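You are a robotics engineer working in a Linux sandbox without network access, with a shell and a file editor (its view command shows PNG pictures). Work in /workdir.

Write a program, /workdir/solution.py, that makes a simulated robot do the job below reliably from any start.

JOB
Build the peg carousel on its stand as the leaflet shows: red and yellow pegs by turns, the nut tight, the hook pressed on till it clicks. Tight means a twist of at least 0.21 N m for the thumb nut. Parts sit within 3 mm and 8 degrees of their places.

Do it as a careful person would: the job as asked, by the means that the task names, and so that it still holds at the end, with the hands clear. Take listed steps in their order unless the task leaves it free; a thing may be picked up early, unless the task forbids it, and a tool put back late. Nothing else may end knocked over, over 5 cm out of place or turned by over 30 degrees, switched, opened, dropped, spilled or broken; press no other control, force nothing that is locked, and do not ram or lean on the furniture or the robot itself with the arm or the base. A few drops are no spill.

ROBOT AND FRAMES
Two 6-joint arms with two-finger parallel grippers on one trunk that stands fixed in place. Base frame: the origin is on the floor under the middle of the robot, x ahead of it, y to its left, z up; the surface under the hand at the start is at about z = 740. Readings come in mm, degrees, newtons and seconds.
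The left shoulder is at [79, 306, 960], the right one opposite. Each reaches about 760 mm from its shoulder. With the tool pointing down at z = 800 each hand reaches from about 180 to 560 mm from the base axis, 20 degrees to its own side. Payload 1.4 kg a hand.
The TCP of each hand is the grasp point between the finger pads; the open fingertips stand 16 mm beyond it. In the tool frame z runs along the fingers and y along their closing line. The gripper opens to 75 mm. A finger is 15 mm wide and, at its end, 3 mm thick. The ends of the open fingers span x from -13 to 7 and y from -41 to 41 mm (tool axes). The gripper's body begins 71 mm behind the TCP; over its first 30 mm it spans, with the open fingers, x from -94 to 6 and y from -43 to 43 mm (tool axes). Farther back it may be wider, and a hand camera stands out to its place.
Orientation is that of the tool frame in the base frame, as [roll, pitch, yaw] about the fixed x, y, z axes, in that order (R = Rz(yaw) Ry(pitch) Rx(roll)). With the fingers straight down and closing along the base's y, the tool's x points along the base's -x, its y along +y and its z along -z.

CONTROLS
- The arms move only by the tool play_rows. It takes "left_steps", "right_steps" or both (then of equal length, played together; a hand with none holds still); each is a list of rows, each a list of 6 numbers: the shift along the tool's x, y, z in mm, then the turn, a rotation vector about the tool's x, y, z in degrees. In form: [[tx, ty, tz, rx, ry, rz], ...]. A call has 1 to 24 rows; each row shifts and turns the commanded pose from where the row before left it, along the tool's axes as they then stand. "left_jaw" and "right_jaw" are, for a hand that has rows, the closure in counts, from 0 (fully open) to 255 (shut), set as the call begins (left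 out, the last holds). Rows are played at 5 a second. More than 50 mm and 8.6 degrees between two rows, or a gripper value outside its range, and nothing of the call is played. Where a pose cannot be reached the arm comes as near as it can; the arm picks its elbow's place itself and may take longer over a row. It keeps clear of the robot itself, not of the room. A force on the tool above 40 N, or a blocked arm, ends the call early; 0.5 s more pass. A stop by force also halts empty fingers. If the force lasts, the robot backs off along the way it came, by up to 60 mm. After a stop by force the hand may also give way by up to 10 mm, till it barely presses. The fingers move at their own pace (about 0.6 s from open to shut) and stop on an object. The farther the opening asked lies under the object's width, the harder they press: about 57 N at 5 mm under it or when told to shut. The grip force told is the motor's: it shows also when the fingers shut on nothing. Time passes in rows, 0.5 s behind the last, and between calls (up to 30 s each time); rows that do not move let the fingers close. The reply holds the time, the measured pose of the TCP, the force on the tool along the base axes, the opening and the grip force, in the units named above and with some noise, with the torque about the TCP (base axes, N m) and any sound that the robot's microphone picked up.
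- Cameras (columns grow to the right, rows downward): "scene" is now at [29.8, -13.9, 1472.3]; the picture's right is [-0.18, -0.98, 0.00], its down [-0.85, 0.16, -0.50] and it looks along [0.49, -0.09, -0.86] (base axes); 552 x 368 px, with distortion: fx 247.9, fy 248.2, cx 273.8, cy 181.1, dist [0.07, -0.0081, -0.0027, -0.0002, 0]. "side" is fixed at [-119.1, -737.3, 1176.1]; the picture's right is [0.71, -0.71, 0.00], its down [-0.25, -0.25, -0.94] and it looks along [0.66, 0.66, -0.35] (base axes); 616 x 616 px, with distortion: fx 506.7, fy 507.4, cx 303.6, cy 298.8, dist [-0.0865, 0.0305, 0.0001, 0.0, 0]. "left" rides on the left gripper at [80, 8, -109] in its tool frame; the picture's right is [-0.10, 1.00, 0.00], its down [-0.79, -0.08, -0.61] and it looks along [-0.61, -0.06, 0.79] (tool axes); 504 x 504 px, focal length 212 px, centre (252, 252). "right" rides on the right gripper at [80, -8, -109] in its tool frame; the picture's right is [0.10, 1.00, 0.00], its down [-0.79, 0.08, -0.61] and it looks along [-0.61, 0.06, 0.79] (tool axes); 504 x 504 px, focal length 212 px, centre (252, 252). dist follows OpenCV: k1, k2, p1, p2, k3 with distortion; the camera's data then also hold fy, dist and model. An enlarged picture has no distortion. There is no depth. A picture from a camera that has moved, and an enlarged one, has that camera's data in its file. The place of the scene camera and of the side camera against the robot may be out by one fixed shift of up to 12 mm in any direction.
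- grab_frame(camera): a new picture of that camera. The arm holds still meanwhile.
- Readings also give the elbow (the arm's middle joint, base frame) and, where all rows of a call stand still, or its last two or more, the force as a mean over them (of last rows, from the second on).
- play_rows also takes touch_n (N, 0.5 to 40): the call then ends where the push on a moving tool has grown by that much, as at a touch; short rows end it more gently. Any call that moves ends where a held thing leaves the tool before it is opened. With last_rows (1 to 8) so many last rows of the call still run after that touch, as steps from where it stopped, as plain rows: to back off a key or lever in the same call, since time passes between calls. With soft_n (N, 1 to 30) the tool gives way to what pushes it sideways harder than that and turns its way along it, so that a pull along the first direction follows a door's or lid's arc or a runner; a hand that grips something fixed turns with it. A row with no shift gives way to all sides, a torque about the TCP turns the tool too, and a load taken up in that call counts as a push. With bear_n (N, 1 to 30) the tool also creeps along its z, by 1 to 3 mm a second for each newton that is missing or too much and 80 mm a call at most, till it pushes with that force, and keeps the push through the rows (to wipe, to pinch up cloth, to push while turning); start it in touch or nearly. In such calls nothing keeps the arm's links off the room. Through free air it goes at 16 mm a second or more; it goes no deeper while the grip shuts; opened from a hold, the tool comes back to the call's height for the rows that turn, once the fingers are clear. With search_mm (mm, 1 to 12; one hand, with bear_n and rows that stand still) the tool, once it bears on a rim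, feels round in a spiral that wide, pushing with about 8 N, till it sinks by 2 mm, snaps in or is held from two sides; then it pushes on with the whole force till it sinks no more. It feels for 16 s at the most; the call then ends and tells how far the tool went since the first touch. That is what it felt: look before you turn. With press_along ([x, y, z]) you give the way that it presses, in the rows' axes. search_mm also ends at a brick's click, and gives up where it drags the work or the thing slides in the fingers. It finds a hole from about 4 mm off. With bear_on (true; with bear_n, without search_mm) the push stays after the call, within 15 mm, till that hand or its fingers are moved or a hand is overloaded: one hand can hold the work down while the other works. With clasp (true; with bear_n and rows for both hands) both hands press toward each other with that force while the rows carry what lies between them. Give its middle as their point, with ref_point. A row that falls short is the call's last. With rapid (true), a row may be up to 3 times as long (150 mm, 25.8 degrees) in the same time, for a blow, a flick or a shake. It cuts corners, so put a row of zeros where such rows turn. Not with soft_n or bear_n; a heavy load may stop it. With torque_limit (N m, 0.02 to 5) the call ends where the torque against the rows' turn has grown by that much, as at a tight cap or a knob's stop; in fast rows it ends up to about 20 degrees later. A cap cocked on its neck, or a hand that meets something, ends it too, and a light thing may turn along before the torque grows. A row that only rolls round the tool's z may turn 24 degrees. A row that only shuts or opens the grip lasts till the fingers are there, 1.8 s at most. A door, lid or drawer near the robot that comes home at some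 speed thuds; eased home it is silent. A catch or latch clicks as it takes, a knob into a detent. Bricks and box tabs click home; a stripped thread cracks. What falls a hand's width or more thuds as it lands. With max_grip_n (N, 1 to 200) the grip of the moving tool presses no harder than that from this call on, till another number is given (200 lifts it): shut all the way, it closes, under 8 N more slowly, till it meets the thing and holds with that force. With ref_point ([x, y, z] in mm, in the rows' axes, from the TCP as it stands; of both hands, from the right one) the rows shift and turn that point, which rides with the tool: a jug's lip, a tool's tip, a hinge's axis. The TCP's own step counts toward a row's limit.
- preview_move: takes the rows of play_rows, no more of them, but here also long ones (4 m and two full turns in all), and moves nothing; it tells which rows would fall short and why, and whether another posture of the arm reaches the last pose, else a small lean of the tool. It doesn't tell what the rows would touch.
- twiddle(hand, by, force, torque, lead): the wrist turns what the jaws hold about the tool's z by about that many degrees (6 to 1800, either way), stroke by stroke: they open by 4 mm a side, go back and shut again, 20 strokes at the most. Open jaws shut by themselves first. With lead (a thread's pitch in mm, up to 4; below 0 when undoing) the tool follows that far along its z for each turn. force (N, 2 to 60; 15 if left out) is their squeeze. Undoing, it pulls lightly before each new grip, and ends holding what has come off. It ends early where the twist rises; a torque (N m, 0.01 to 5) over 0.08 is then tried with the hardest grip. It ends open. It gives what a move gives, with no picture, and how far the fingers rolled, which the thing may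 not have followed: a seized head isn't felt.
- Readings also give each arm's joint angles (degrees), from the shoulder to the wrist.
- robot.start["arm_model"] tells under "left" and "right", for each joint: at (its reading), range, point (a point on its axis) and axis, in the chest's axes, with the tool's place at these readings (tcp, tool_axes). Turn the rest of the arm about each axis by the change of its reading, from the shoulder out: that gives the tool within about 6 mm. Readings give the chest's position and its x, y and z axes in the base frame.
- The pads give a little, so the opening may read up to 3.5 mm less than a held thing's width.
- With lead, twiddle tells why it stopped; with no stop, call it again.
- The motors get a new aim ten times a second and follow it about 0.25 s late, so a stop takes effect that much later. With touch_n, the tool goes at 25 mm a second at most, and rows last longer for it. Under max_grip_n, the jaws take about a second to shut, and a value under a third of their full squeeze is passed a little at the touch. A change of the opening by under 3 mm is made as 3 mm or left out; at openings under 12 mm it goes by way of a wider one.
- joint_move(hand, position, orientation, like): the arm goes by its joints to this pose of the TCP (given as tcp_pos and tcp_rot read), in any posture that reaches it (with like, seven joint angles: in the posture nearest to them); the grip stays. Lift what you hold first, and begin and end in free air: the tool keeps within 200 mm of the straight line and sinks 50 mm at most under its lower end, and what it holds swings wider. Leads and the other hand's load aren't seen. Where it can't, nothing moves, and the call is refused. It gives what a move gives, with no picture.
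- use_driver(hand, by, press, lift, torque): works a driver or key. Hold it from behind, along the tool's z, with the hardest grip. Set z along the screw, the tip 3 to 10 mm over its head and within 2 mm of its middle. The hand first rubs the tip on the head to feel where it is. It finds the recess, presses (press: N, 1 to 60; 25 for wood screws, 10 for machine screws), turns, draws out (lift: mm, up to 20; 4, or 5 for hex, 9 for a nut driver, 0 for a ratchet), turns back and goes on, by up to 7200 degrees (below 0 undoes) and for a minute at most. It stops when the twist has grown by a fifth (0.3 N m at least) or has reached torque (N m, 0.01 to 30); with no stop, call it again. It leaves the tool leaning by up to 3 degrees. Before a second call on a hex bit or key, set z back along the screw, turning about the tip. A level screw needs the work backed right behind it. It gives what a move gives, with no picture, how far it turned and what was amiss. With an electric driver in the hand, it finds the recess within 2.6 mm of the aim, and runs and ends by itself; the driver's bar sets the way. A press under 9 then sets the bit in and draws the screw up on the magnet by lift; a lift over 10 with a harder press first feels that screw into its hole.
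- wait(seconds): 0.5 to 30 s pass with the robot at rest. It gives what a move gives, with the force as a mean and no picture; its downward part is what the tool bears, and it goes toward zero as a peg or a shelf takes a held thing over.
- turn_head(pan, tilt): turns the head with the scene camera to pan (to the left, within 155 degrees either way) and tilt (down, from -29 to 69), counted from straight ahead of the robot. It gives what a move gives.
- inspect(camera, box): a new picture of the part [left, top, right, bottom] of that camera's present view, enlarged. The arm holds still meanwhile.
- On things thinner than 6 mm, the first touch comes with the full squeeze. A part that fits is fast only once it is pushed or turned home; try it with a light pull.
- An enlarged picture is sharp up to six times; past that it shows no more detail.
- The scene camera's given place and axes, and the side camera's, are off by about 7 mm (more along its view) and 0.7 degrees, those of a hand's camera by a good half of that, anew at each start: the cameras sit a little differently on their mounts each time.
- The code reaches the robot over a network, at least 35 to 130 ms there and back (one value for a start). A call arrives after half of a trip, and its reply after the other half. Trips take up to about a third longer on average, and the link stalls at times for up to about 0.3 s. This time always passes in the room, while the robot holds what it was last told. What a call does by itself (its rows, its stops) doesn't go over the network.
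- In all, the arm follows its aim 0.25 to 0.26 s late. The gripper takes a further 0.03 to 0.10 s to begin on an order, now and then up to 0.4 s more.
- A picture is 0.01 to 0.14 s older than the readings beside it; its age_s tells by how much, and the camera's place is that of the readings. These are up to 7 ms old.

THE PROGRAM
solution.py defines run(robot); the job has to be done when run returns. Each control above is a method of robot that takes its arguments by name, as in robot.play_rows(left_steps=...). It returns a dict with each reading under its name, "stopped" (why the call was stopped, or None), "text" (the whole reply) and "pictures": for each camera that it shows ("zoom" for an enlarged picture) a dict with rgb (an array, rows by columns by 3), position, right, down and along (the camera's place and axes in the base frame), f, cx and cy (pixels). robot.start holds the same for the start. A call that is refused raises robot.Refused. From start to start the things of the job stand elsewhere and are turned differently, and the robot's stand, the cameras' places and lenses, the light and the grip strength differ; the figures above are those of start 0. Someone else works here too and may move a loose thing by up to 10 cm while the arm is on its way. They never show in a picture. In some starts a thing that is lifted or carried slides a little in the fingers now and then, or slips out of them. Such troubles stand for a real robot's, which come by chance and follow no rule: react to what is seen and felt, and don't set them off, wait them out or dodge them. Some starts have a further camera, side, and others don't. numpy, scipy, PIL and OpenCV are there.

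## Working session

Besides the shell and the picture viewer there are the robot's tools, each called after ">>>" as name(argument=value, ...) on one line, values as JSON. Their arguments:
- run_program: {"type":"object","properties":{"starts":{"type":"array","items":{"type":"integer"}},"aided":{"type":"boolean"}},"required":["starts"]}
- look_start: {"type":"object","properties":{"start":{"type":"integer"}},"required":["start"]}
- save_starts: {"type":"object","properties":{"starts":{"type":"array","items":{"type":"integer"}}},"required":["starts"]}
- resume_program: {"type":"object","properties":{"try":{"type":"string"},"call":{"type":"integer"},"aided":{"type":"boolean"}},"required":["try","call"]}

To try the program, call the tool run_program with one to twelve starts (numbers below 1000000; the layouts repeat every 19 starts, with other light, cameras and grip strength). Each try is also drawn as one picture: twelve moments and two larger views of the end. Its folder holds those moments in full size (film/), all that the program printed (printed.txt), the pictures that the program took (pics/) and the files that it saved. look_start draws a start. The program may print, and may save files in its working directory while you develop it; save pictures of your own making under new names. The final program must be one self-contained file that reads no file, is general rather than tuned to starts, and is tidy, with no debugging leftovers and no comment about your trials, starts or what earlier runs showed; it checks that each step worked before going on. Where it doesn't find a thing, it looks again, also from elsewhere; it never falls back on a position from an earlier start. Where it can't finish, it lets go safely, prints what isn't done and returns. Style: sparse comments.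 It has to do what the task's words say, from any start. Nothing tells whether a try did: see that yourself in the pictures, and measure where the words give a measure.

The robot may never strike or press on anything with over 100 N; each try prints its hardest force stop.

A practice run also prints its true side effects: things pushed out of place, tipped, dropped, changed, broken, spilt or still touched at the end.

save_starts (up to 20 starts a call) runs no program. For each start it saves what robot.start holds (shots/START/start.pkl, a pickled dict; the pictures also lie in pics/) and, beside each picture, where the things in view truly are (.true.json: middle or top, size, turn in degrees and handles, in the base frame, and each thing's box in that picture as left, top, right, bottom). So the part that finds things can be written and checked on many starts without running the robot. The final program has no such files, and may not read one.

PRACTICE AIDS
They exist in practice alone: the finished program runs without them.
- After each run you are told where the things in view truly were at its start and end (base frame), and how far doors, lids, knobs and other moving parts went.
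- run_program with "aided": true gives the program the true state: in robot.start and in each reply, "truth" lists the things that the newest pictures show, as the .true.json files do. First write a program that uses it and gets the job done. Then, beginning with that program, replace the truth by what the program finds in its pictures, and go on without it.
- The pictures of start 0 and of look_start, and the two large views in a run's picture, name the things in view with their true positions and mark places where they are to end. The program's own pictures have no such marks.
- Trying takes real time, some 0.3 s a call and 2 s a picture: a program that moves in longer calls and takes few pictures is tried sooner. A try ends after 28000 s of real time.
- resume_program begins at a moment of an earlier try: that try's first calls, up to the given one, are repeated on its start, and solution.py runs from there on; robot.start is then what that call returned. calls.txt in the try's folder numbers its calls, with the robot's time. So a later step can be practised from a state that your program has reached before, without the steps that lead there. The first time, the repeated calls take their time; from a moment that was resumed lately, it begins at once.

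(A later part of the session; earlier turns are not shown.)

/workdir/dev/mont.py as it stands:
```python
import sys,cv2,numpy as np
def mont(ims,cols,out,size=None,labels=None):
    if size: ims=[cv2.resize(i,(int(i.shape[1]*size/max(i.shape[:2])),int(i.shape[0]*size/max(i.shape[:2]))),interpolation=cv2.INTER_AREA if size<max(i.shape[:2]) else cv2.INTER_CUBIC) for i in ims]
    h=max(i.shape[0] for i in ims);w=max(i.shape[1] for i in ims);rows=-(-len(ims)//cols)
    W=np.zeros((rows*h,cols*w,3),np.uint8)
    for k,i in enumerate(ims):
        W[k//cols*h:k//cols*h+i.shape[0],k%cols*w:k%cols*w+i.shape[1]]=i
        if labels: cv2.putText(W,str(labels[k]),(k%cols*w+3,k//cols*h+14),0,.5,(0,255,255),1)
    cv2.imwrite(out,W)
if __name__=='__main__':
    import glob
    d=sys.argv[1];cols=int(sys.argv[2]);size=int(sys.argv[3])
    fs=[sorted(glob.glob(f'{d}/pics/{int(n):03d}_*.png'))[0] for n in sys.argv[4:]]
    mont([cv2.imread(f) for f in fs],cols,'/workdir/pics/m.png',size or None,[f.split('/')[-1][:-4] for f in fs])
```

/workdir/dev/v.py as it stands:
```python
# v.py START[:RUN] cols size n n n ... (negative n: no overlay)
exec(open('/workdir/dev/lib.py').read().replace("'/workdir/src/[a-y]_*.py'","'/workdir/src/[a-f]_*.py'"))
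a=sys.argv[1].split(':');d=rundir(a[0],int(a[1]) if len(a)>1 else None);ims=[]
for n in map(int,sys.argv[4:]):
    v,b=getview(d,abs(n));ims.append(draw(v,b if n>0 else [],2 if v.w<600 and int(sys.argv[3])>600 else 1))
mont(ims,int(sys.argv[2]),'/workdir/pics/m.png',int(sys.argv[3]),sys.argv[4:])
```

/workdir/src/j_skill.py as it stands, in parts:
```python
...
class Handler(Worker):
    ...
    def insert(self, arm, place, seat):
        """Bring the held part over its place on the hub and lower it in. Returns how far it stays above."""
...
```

```bash
cd /workdir; ls runs/013_start5/film runs/013_start5/pics | tr '\n' ' '; tail -12 runs/013_start5/calls.txt | cut -c1-250; python3 dev/v.py 5 3 600 2 10 11
```

```text
runs/013_start5/film: 00_0s.png 01_8s.png 02_26s.png 03_34s.png 04_40s.png 05_45s.png 06_60s.png 07_70s.png 08_79s.png 09_85s.png 10_90s.png 11_90s.png  runs/013_start5/pics: 000_left.json 000_left.png 000_right.json 000_right.png 000_scene.json 000_scene.png 000_side.json 000_side.png 005_zoom.json 005_zoom.png 006_zoom.json 006_zoom.png 007_zoom.json 007_zoom.png 008_zoom.json 008_zoom.png 009_zoom.json 009_zoom.png 010_zoom.json 010_zoom.png 011_zoom.json 011_zoom.png 012_zoom.json 012_zoom.png 013_zoom.json 013_zoom.png 014_zoom.json 014_zoom.png 017_zoom.json 017_zoom.png 019_left.json 019_left.png 022_left.json 022_left.png 026_left.json 026_left.png 030_zoom.json 030_zoom.png 033_right.json 033_right.png 037_right.json 037_right.png 039_right.json 039_right.png 045_left.json 045_left.png 046_zoom.json 046_zoom.png 32 64.7 s grab_frame
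33 70.3 s play_rows
34 73.2 s play_rows
35 78.8 s play_rows
36 78.9 s grab_frame
37 79.0 s inspect
38 81.2 s play_rows
39 82.7 s play_rows
40 84.5 s play_rows
41 86.2 s play_rows
42 87.4 s play_rows
43 90.0 s play_rows
```

View /workdir/pics/m.png

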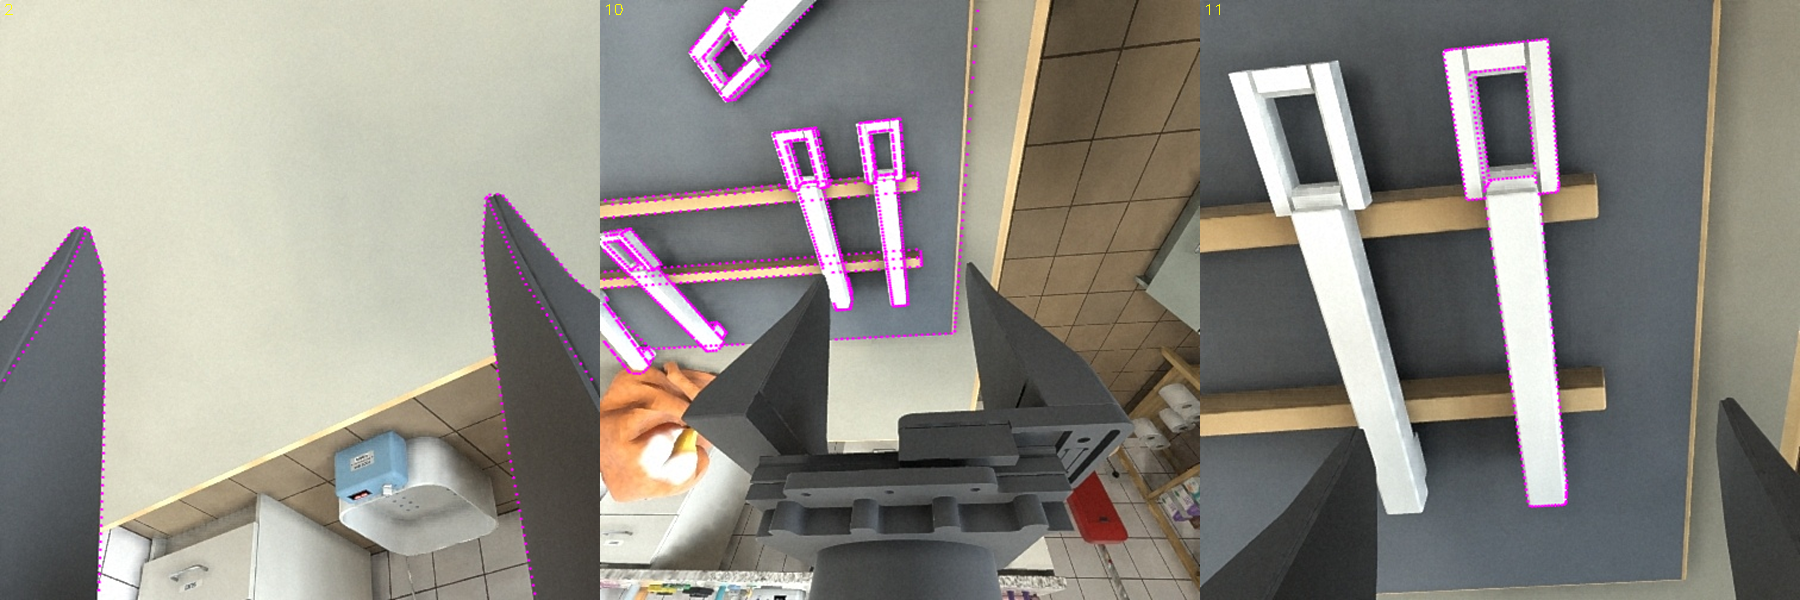

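```bash
cd /workdir; python3 -c "
import cv2,sys
sys.path.insert(0,'dev')
from mont import mont
ims=[cv2.imread('runs/013_start5/film/'+f) for f in ('08_79s.png','09_85s.png','10_90s.png')];print(ims[0].shape)
mont(ims,3,'pics/m.png',620)"; cat runs/013_start5/printed.txt | head
```

```text
(400, 640, 3)
```

View /workdir/pics/m.png

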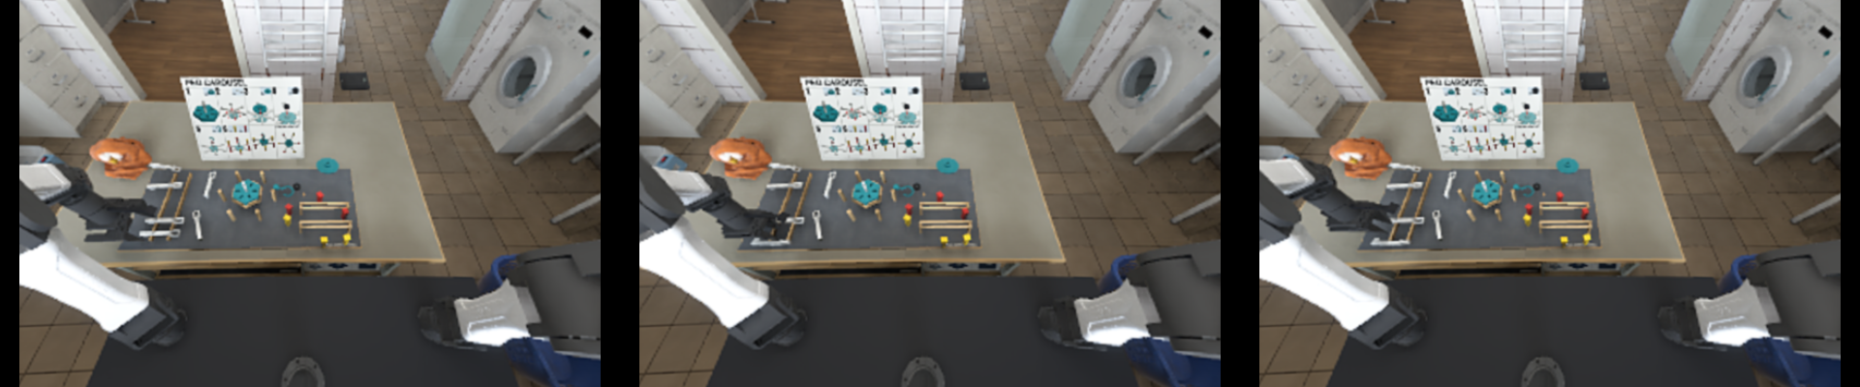

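```bash
cd /workdir; wc -l src/*.py dev/xp.py dev/exp7.py dev/lib.py; cat dev/mk.sh; cat dev/xp.py; cat dev/exp7.py
```

```text
  156 src/a_math.py
  125 src/b_solid.py
   88 src/c_model.py
  242 src/d_vision.py
  160 src/e_arm.py
  271 src/f_find.py
  130 src/g_room.py
  207 src/h_plan.py
  239 src/i_see.py
  134 src/j_skill.py
   36 dev/xp.py
   28 dev/exp7.py
   43 dev/lib.py
 1859 total
#!/bin/bash
# mk.sh exp.py : build solution.py from src + experiment
cd /workdir; cat src/[a-y]_*.py dev/xp.py $1 > solution.py; python3 -m py_compile solution.py


import pickle, traceback
np.set_printoptions(precision=2, suppress=True, linewidth=200)
_LOG = {'f': None, 'n': 0, 'rig': None}


def note(*a, view=None, bodies=()):
    if _LOG['f'] is None:
        _LOG['f'] = open('out.txt', 'w')
    tag = ''
    if view is not None:
        _LOG['n'] += 1
        tag = ' [v%03d]' % _LOG['n']
        im = np.clip(view.rgb, 0, 255).astype(np.uint8)[..., ::-1].copy()
        names = {id(s): k for k, s in dict(SHAPES, STAND=STAND, HUB=HUB, PALM=PALM, F1=FINGERS[1], F0=FINGERS[-1]).items()}
        pickle.dump(dict(jpg=cv2.imencode('.jpg', im, [1, 96])[1], f=view.f, c=view.c, T=view.T, gains=view.gains,
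                         blind=[(names[id(s)], T) for s, T in view.blind], bodies=[(names[id(s)], T) for s, T in bodies]),
                    open('v%03d.pkl' % _LOG['n'], 'wb'))
    rig = _LOG['rig']
    print('%d %.0fs' % (rig.count, rig.reply.get('time_s', 0)) if rig else '', *a, tag, file=_LOG['f'], flush=True)


_call = Rig.call


def _counted(self, name, **k):
    _LOG['rig'] = self
    self.count = getattr(self, 'count', 0) + 1
    r = _call(self, name, **k)
    if r.get('stopped') or 'sound' in r.get('text', '').lower():
        note('!!', name, r.get('stopped'), [l for l in r['text'].split('\n') if 'sound' in l.lower()])
    return r


Rig.call = _counted


def run(robot):
    try:
        w = Handler(robot)
        w.begin()
        for step in range(9):
            arms = [p for p in w.world.parts if p.kind == 'arm' and not p.place]
            taken = [p.place for p in w.world.parts]
            names = [n for n in PLACES['arm'] if n not in taken]
            if not arms: break
            goals = np.array([w.world.hub @ PLACES['arm'][n][0] for n in names])
            t = time.process_time()
            legs = [(w.planner.route(p, goals), p) for p in arms[:3]]
            leg, part = min(legs, key=lambda l: l[0].cost)
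            note('PLAN', part.centre.round(), leg.hand, '%.1f' % leg.cost, None if leg.goal is None else names[leg.goal], 'cpu %.1f' % (time.process_time() - t))
            if not np.isfinite(leg.cost): break
            if not w.pick(part, leg): continue
            arm = w.arms[leg.hand]
            if leg.goal is None:
                w.put_down(arm, leg.target)
            else:
                seat = PLACES['arm'][names[leg.goal]][0]
                w.insert(arm, names[leg.goal], seat)
                w.release(arm, w.world.hub @ seat, names[leg.goal])
        w.survey()
    except Exception:
        note(traceback.format_exc())
```

```bash
cd /workdir; cat src/a_math.py src/b_solid.py src/c_model.py
```

```text
import copy
import time

import cv2
import numpy as np
from scipy.optimize import least_squares
from scipy.spatial import ConvexHull
from scipy.spatial.transform import Rotation

HANDS = ('left', 'right')
OTHER = {'left': 'right', 'right': 'left'}
EX, EY, EZ = np.eye(3)


# ---------------------------------------------------------------- rigid motions

def rot(axis, deg):
    """Rotation matrix (or a stack of them) about a unit axis."""
    a = np.radians(deg)[..., None, None]
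    S = np.cross(np.eye(3), axis)
    return np.eye(3) + np.sin(a) * S + (1 - np.cos(a)) * (S @ S)


def pose(R=None, p=(0, 0, 0)):
    R = np.eye(3) if R is None else np.asarray(R)
    p = np.asarray(p, float)
    T = np.zeros(np.broadcast_shapes(R.shape[:-2], p.shape[:-1]) + (4, 4))
    T[..., :3, :3], T[..., :3, 3], T[..., 3, 3] = R, p, 1
    return T


def inv(T):
    R = np.swapaxes(T[..., :3, :3], -1, -2)
    return pose(R, -(R @ T[..., :3, 3:])[..., 0])


def apply(T, P):
    P = np.asarray(P, float)
    if P.ndim == 1:
        return T[..., :3, :3] @ P + T[..., :3, 3]
    return P @ np.swapaxes(T[..., :3, :3], -1, -2) + T[..., None, :3, 3]


def shifted(T, d):
    T = T.copy()
    T[..., :3, 3] += d
    return T


def turned(T, R, about):
    """T turned by R about a point, both given in the outer frame."""
    about = np.asarray(about, float)
    return pose(R, about - R @ about) @ T


def from_vec(v):
    v = np.asarray(v, float)
    return pose(Rotation.from_rotvec(np.radians(v[..., 3:])).as_matrix(), v[..., :3])


def to_vec(T):
    return np.concatenate([T[..., :3, 3], np.degrees(Rotation.from_matrix(T[..., :3, :3]).as_rotvec())], -1)


def gap(A, B):
    """Distance (mm) and angle (degrees) between two poses."""
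    v = to_vec(inv(A) @ B)
    return np.linalg.norm(v[:3]), np.linalg.norm(v[3:])


def blend(A, B, s):
    v = to_vec(inv(A) @ B)
    return A @ from_vec(np.multiply.outer(s, v))


def unit(v):
    v = np.asarray(v, float)
    return v / np.maximum(np.linalg.norm(v, axis=-1, keepdims=True), 1e-12)


def angle(a, b):
    return np.degrees(np.arccos(np.clip(np.sum(unit(a) * unit(b), -1), -1, 1)))


def swing(a, b):
    """The smallest rotation that takes direction a to direction b."""
    axis = np.cross(a, b)
    if np.linalg.norm(axis) < 1e-9:
        axis = np.cross(a, EX if abs(a[0]) < 0.9 else EY)
    return rot(unit(axis), angle(a, b))


def wrap(deg):
    return (np.asarray(deg) + 180) % 360 - 180


# ---------------------------------------------------------------- arm kinematics
# Joints: base turn, shoulder, elbow, wrist pitch, wrist swing (0 = straight), roll.

SHOULDER_OUT, UPPER_ARM, FOREARM, FOREARM_BEND, WRIST = 20.0, 264.0, 252.24, 13.76, 74.0
TOOL_OFFSET = np.array([44.0, 0.0, 166.3])
ARM_BASE = {'left': np.array([60.0, 300.0, 960.0]), 'right': np.array([60.0, -300.0, 960.0])}
LOW, HIGH = np.array([-120, -60, 26.0, -87, -87, -117]), np.array([120, 115, 160.0, 87, 87, 117])


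def arm_chain(hand, q):
    """Tool pose and the points shoulder, elbow, wrist pitch, wrist centre."""
    q = np.asarray(q, float)
    R1 = rot(EZ, q[..., 0])
    shoulder = ARM_BASE[hand] + R1 @ (SHOULDER_OUT * EX)
    elbow = shoulder + R1 @ rot(EY, q[..., 1]) @ (UPPER_ARM * EZ)
    pitch = elbow + R1 @ rot(EY, q[..., 1] + q[..., 2] - FOREARM_BEND) @ (FOREARM * EZ)
    R4 = R1 @ rot(EY, q[..., 1] + q[..., 2] + q[..., 3])
    wrist = pitch + R4 @ (WRIST * EZ)
    R = R4 @ rot(EX, q[..., 4]) @ rot(EZ, q[..., 5])
    return pose(R, wrist + R @ TOOL_OFFSET), np.stack([shoulder, elbow, pitch, wrist], -2)


def fk(hand, q):
    return arm_chain(hand, q)[0]


def ik(hand, T, zero=0.0):
    """Joint readings (elbow up) and the margin in degrees to the nearest limit; below 0 is out of reach."""
    R = T[..., :3, :3]
    w = T[..., :3, 3] - R @ TOOL_OFFSET - ARM_BASE[hand]
    q0 = np.degrees(np.arctan2(w[..., 1], w[..., 0]))
    M = rot(EZ, -q0) @ R
    q4 = np.degrees(np.arcsin(np.clip(-M[..., 1, 2], -1, 1)))
    q5 = np.degrees(np.arctan2(M[..., 1, 0], M[..., 1, 1]))
    total = np.arctan2(M[..., 0, 2], M[..., 2, 2])
    r = np.hypot(w[..., 0], w[..., 1]) - SHOULDER_OUT - WRIST * np.sin(total)
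    z = w[..., 2] - WRIST * np.cos(total)
    d = np.hypot(r, z)
    bend = np.arccos(np.clip((d * d - UPPER_ARM ** 2 - FOREARM ** 2) / (2 * UPPER_ARM * FOREARM), -1, 1))
    q1 = np.degrees(np.arctan2(r, z) - np.arctan2(FOREARM * np.sin(bend), UPPER_ARM + FOREARM * np.cos(bend)))
    q2 = np.degrees(bend) + FOREARM_BEND
    q = np.stack([q0, q1, q2, wrap(np.degrees(total) - q1 - q2), q4, q5], -1) - zero
    margin = np.minimum(q - LOW, HIGH - q).min(-1)
    return q, np.where(d > UPPER_ARM + FOREARM, margin + UPPER_ARM + FOREARM - d, margin)


def read_pose(reply, hand):
    return pose(Rotation.from_euler('xyz', reply[hand + '_tcp_rot'], degrees=True).as_matrix(),
                reply[hand + '_tcp_pos'])


def read_joints(reply, hand):
    a = np.array(reply[hand + '_joint angles'], float)
    s = -1 if hand == 'left' else 1
    return np.array([s * a[0], a[1], a[3], a[4], s * (a[5] - 90), s * a[6]])


def joints_told(hand, q):
    s = -1 if hand == 'left' else 1
    return [float(v) for v in (s * q[0], q[1], 0, q[2], q[3], 90 + s * q[4], s * q[5])]


# ---------------------------------------------------------------- shapes made of convex pieces

TEAL, RED, YELLOW, WHITE, BLACK, WOOD, MAT, DARK, PLAIN = range(9)


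class Solid:
    """A convex piece: its bounding planes and its edges, each with the normals of its two faces."""

    def __init__(self, points, colour, crease=35.0, drawn=True):
        self.points, self.colour, self.drawn = np.asarray(points, float), colour, drawn
        hull = ConvexHull(self.points)
        eq = hull.equations
        self.planes = eq[np.unique(np.round(eq, 4), axis=0, return_index=True)[1]]
        self.low, self.high = self.points.min(0), self.points.max(0)
        self.centre = (self.low + self.high) / 2
        self.radius = np.linalg.norm(self.points - self.centre, axis=1).max()
        self.edges = []
        for f, (corners, neighbours) in enumerate(zip(hull.simplices, hull.neighbors)):
            for k, g in enumerate(neighbours):
                cos = eq[f, :3] @ eq[g, :3]
                if g > f and cos < 0.99999:
                    self.edges.append((*np.delete(corners, k), eq[f, :3], eq[g, :3], cos < np.cos(np.radians(crease))))

    def depth(self, P):
        """Distance outside the piece (a lower bound); below 0 inside."""
        return (P @ self.planes[:, :3].T + self.planes[:, 3]).max(-1)

    def hides(self, P, eye, grow=0.0, skip=0.6):
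        """Whether the piece lies between each point and the eye."""
        ray = eye - P
        length = np.linalg.norm(ray, axis=1)
        ray = ray / length[:, None]
        to_centre = self.centre - P
        t = np.clip((to_centre * ray).sum(1), 0, length)
        near = np.flatnonzero(np.linalg.norm(to_centre - ray * t[:, None], axis=1) < self.radius + 2 * max(grow, 0))
        hidden = np.zeros(len(P), bool)
        if len(near):
            out = P[near] @ self.planes[:, :3].T + self.planes[:, 3] - grow
            rate = ray[near] @ self.planes[:, :3].T
            rate[np.abs(rate) < 1e-9] = 1e-9
            hit = -out / rate
            enter = np.where(rate < 0, hit, skip).max(1)
            leave = np.where(rate > 0, hit, length[near, None]).min(1)
            hidden[near] = leave > np.maximum(enter, skip)
        return hidden


class Shape:
    """Convex pieces and outlines drawn on them, with points spread along all edges."""

    def __init__(self, solids, outlines=(), step=1.5):
        self.solids = solids
        corners, edges = [], []
        for n, s in enumerate(solids):
            base = sum(map(len, corners))
            corners.append(s.points)
            if s.drawn:
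                edges += [(base + i, base + j, a, b, sharp, s.colour, n) for i, j, a, b, sharp in s.edges]
        for ring, colour in outlines:
            base = sum(map(len, corners))
            corners.append(ring)
            normal = unit(np.cross(ring[1] - ring[0], ring[2] - ring[1]))
            edges += [(base + i, base + (i + 1) % len(ring), normal, normal, True, colour, -1) for i in range(len(ring))]
        self.corners = np.concatenate(corners)
        i, j, n1, n2, sharp, colour, owner = (np.array(v) for v in zip(*edges))
        length = np.linalg.norm(self.corners[j] - self.corners[i], axis=1)
        count = np.maximum(1, np.round(length / np.maximum(step, np.minimum(length / 40, 3 * step)))).astype(int)
        e = np.repeat(np.arange(len(i)), count)
        t = (np.arange(len(e)) - np.repeat(np.cumsum(count) - count, count) + 0.5) / count[e]
        P = self.corners[i[e]] * (1 - t[:, None]) + self.corners[j[e]] * t[:, None]
        keep = np.ones(len(P), bool)
        for n, s in enumerate(solids):
            near = np.flatnonzero((P > s.low - 0.1).all(1) & (P < s.high + 0.1).all(1) & (owner[e] != n))
            keep[near] &= s.depth(P[near]) > np.where(colour[e[near]] == s.colour, 0.05, -0.05)
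        e, self.P, self.t = e[keep], P[keep], t[keep]
        self.i, self.j, self.n1, self.n2, self.sharp, self.colour = i[e], j[e], n1[e], n2[e], sharp[e], colour[e]
        self.tangent = unit(self.corners[self.j] - self.corners[self.i])
        self.spacing, self.flat = (length / count)[e], owner[e] < 0
        self.outward = np.where(self.flat[:, None], np.cross(self.tangent, self.n1), unit(self.n1 + self.n2))
        self.low, self.high = self.corners.min(0), self.corners.max(0)
        self.centre = (self.low + self.high) / 2
        self.radius = np.linalg.norm(self.corners - self.centre, axis=1).max()

    def hides(self, P, eye, grow=0.0):
        hidden = np.zeros(len(P), bool)
        for s in self.solids:
            hidden |= s.hides(P, eye, grow)
        return hidden


def block(x, y, z):
    return np.array([[a, b, c] for a in x for b in y for c in z], float)


def circle(radius, z, sides=24, phase=0.0, at=(0, 0)):
    a = np.radians(phase + np.arange(sides) * 360 / sides)
    return np.c_[at[0] + radius * np.cos(a), at[1] + radius * np.sin(a), np.full(sides, z)]


def lathe(profile, sides=24, phase=0.0, at=(0, 0)):
    """Corner points of a round piece from its (radius, height) pairs."""
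    return np.concatenate([circle(r, z, sides, phase, at) for r, z in profile])


def rectangle(x, y, z):
    return np.array([[x[0], y[0], z], [x[1], y[0], z], [x[1], y[1], z], [x[0], y[1], z]], float)


def rounded_block(x, y, z, r):
    """A block with its edges bevelled in two steps."""
    low, high = np.array([x[0], y[0], z[0]]) + r, np.array([x[1], y[1], z[1]]) - r
    ways = unit([[1, 0, 0], [0, 1, 0], [0, 0, 1], [1, 1, 0], [1, 0, 1], [0, 1, 1]])
    return np.concatenate([np.where(s > 0, high, low) + r * ways * s for s in block(*[(-1, 1)] * 3)])


def wire(path, radius, colour):
    """A round wire along a path of (y, z) points."""
    path = np.c_[np.zeros(len(path)), path]
    way = unit(np.diff(path, axis=0))
    way = unit(np.r_[way[:1], way[:-1] + way[1:], way[-1:]])
    a = np.radians(np.arange(12) * 30.0)[:, None]
    rings = [p + radius * (np.cos(a) * EX + np.sin(a) * np.cross(w, EX)) for p, w in zip(path, way)]
    return [Solid(np.r_[a, b], colour, crease=120) for a, b in zip(rings, rings[1:])]


# ---------------------------------------------------------------- the kit (mm)
# Kit frame: on the mat's top under the stud, x toward the leaflet, z up.

TABLE_Z, MAT_X, MAT_Y = -9.0, (-185.9, 141.8), (-387.5, 387.5)
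HUB_TOP, STUD_TOP, SOCKET_RADIUS = 61.5, 111.5, 29.0
RACK_X, RACK_Y, RACK_TOP = (-55.0, -125.0), (-355.0, -185.0), 55.7
SPOKES = [30 + 60 * k for k in range(6)]
HEX = 1 / np.cos(np.pi / 6)


def make_stand():
    wood = [lathe([(49.5 * HEX, 36), (49.5 * HEX, 45.5)], 6), lathe([(25, 0), (25, 36)]),
            lathe([(3.55, 0), (3.55, 7.1)], 12, at=(20, -200))]
    for a in SPOKES:
        wood += [lathe([(7, 0), (7, 61)], 20, at=(rot(EZ, a) @ EX * 92)[:2]),
                 block((44.4, 49.5), (-17, 17), (45.5, 53.5)) @ rot(EZ, a).T]
    wood += [block((-154.5, 115), (y - 4, y + 4), (0, 12.9)) for y in (240.1, 295.1)]
    for x in RACK_X:
        wood += [block((x + s * 6.7, x + s * 11), RACK_Y, (47.3, RACK_TOP)) for s in (-1, 1)]
        wood += [block((x - 10.6, x + 10.6), (y, y + s * 8), (0, 47.3)) for y, s in zip(RACK_Y, (1, -1))]
    return Shape([Solid(p, WOOD) for p in wood], [(rectangle(MAT_X, MAT_Y, 0), MAT)], step=2)


def make_hub():
    sockets = [(rectangle((20.8, 37.2), (-4.2, 4.2), HUB_TOP) @ rot(EZ, a).T, PLAIN) for a in SPOKES]
    stud = lathe([(4.9, HUB_TOP), (4.9, STUD_TOP - 1.3), (3.9, STUD_TOP)])
    return Shape([Solid(lathe([(43 * HEX, 45.5), (43 * HEX, HUB_TOP)], 6), TEAL), Solid(stud, WHITE, crease=60)],
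                 sockets, step=1)


def make_arm():
    """x runs from the tab's middle to the eye, z = 0 is the bar's underside."""
    tab = np.r_[block((-7.7, 7.7), (-3.9, 3.9), (-9.6, 0)), rectangle((-6.9, 6.9), (-3.1, 3.1), -10.4)]
    return Shape([Solid(rounded_block((-10, 82.6), (-6, 6), (0, 11.6), 0.8), WHITE, crease=50),
                  Solid(tab, WHITE, crease=50), Solid(block((104.8, 109), (-6, 6), (0, 8)), WHITE),
                  *(Solid(block((80, 109), (s * 6, s * 10.8), (0, 8)), WHITE) for s in (-1, 1))], step=1)


def make_peg(colour):
    """z = 0 is the head's underside; the legs are wide along x."""
    legs = np.concatenate([rectangle((-a, a), (-b, b), z) for a, b, z in
                           ((8.5, 5, 0), (8.5, 5, -20), (7.5, 5, -40.5), (3.6, 3.6, -50.2))])
    return Shape([Solid(rounded_block((-8.5, 8.5), (-10.5, 10.5), (0, 14), 1.7), colour, crease=50),
                  Solid(legs, colour)], step=1)


def make_cover():
    return Shape([Solid(lathe([(46, 0), (46, 3.2)], 48), TEAL), Solid(lathe([(15, 3.2), (15, 15.3)], 32), TEAL)],
                 [(circle(5.4, 15.3), PLAIN)], step=1)


def make_nut():
    return Shape([Solid(lathe([(14.5, 0), (14.5, 10.7)], 48), BLACK)], [(circle(6.14, 10.7), PLAIN)], step=0.7)


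def make_hook():
    a = np.radians(np.linspace(-50, 200, 11))
    path = np.r_[[[0, 22.5], [0, 29.3]], np.c_[19.8 * np.cos(a), 55.1 + 19.8 * np.sin(a)]]
    return Shape([Solid(lathe([(10, 0), (10, 17.5), (5, 22.5)]), TEAL)] + wire(path, 3.65, TEAL), step=1)


STAND, HUB = make_stand(), make_hub()
SHAPES = {'arm': make_arm(), 'red': make_peg(RED), 'yellow': make_peg(YELLOW), 'cover': make_cover(),
          'nut': make_nut(), 'hook': make_hook()}


# ---------------------------------------------------------------- the gripper (tool frame)

def make_finger(side):
    """One finger with its pad at y = 0."""
    rows = [(TIP, 7, -5, 0, 2.8), (-11, 6.7, -28, 0.4, 7.8), (-41, 6.5, -64, 5, 20.5)]
    rings = [rectangle((a, b), (side * c, side * d), z) for z, a, b, c, d in rows]
    rings.append(block((6.5, -94), (side * 5, side * 25), (-49, -62)))
    return Shape([Solid(np.r_[a, b], DARK, drawn=n < 2) for n, (a, b) in enumerate(zip(rings, rings[1:]))])


TIP = 15.6
FINGERS = {side: make_finger(side) for side in (-1, 1)}
PALM = Shape([Solid(block((-90, 7), (-43, 43), (-86, -59)), DARK),
              Solid(lathe([(32, -215), (32, -86)], 12, at=(-44, 0)), DARK)])
CAMERA = Shape([Solid(block((-13, 13), (-21, 21), (-28, 0)) @ rot(EY, -37.6).T + [80, 0, -109], DARK),
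                Solid(np.r_[block((-20, -10), (-14, 14), (-135, -105)), block((85, 95), (-14, 14), (-140, -118))], DARK)])


def gripper_bodies(T, width):
    return [(PALM, T)] + [(FINGERS[s], T @ pose(None, [0, s * width / 2, 0])) for s in (-1, 1)]
```

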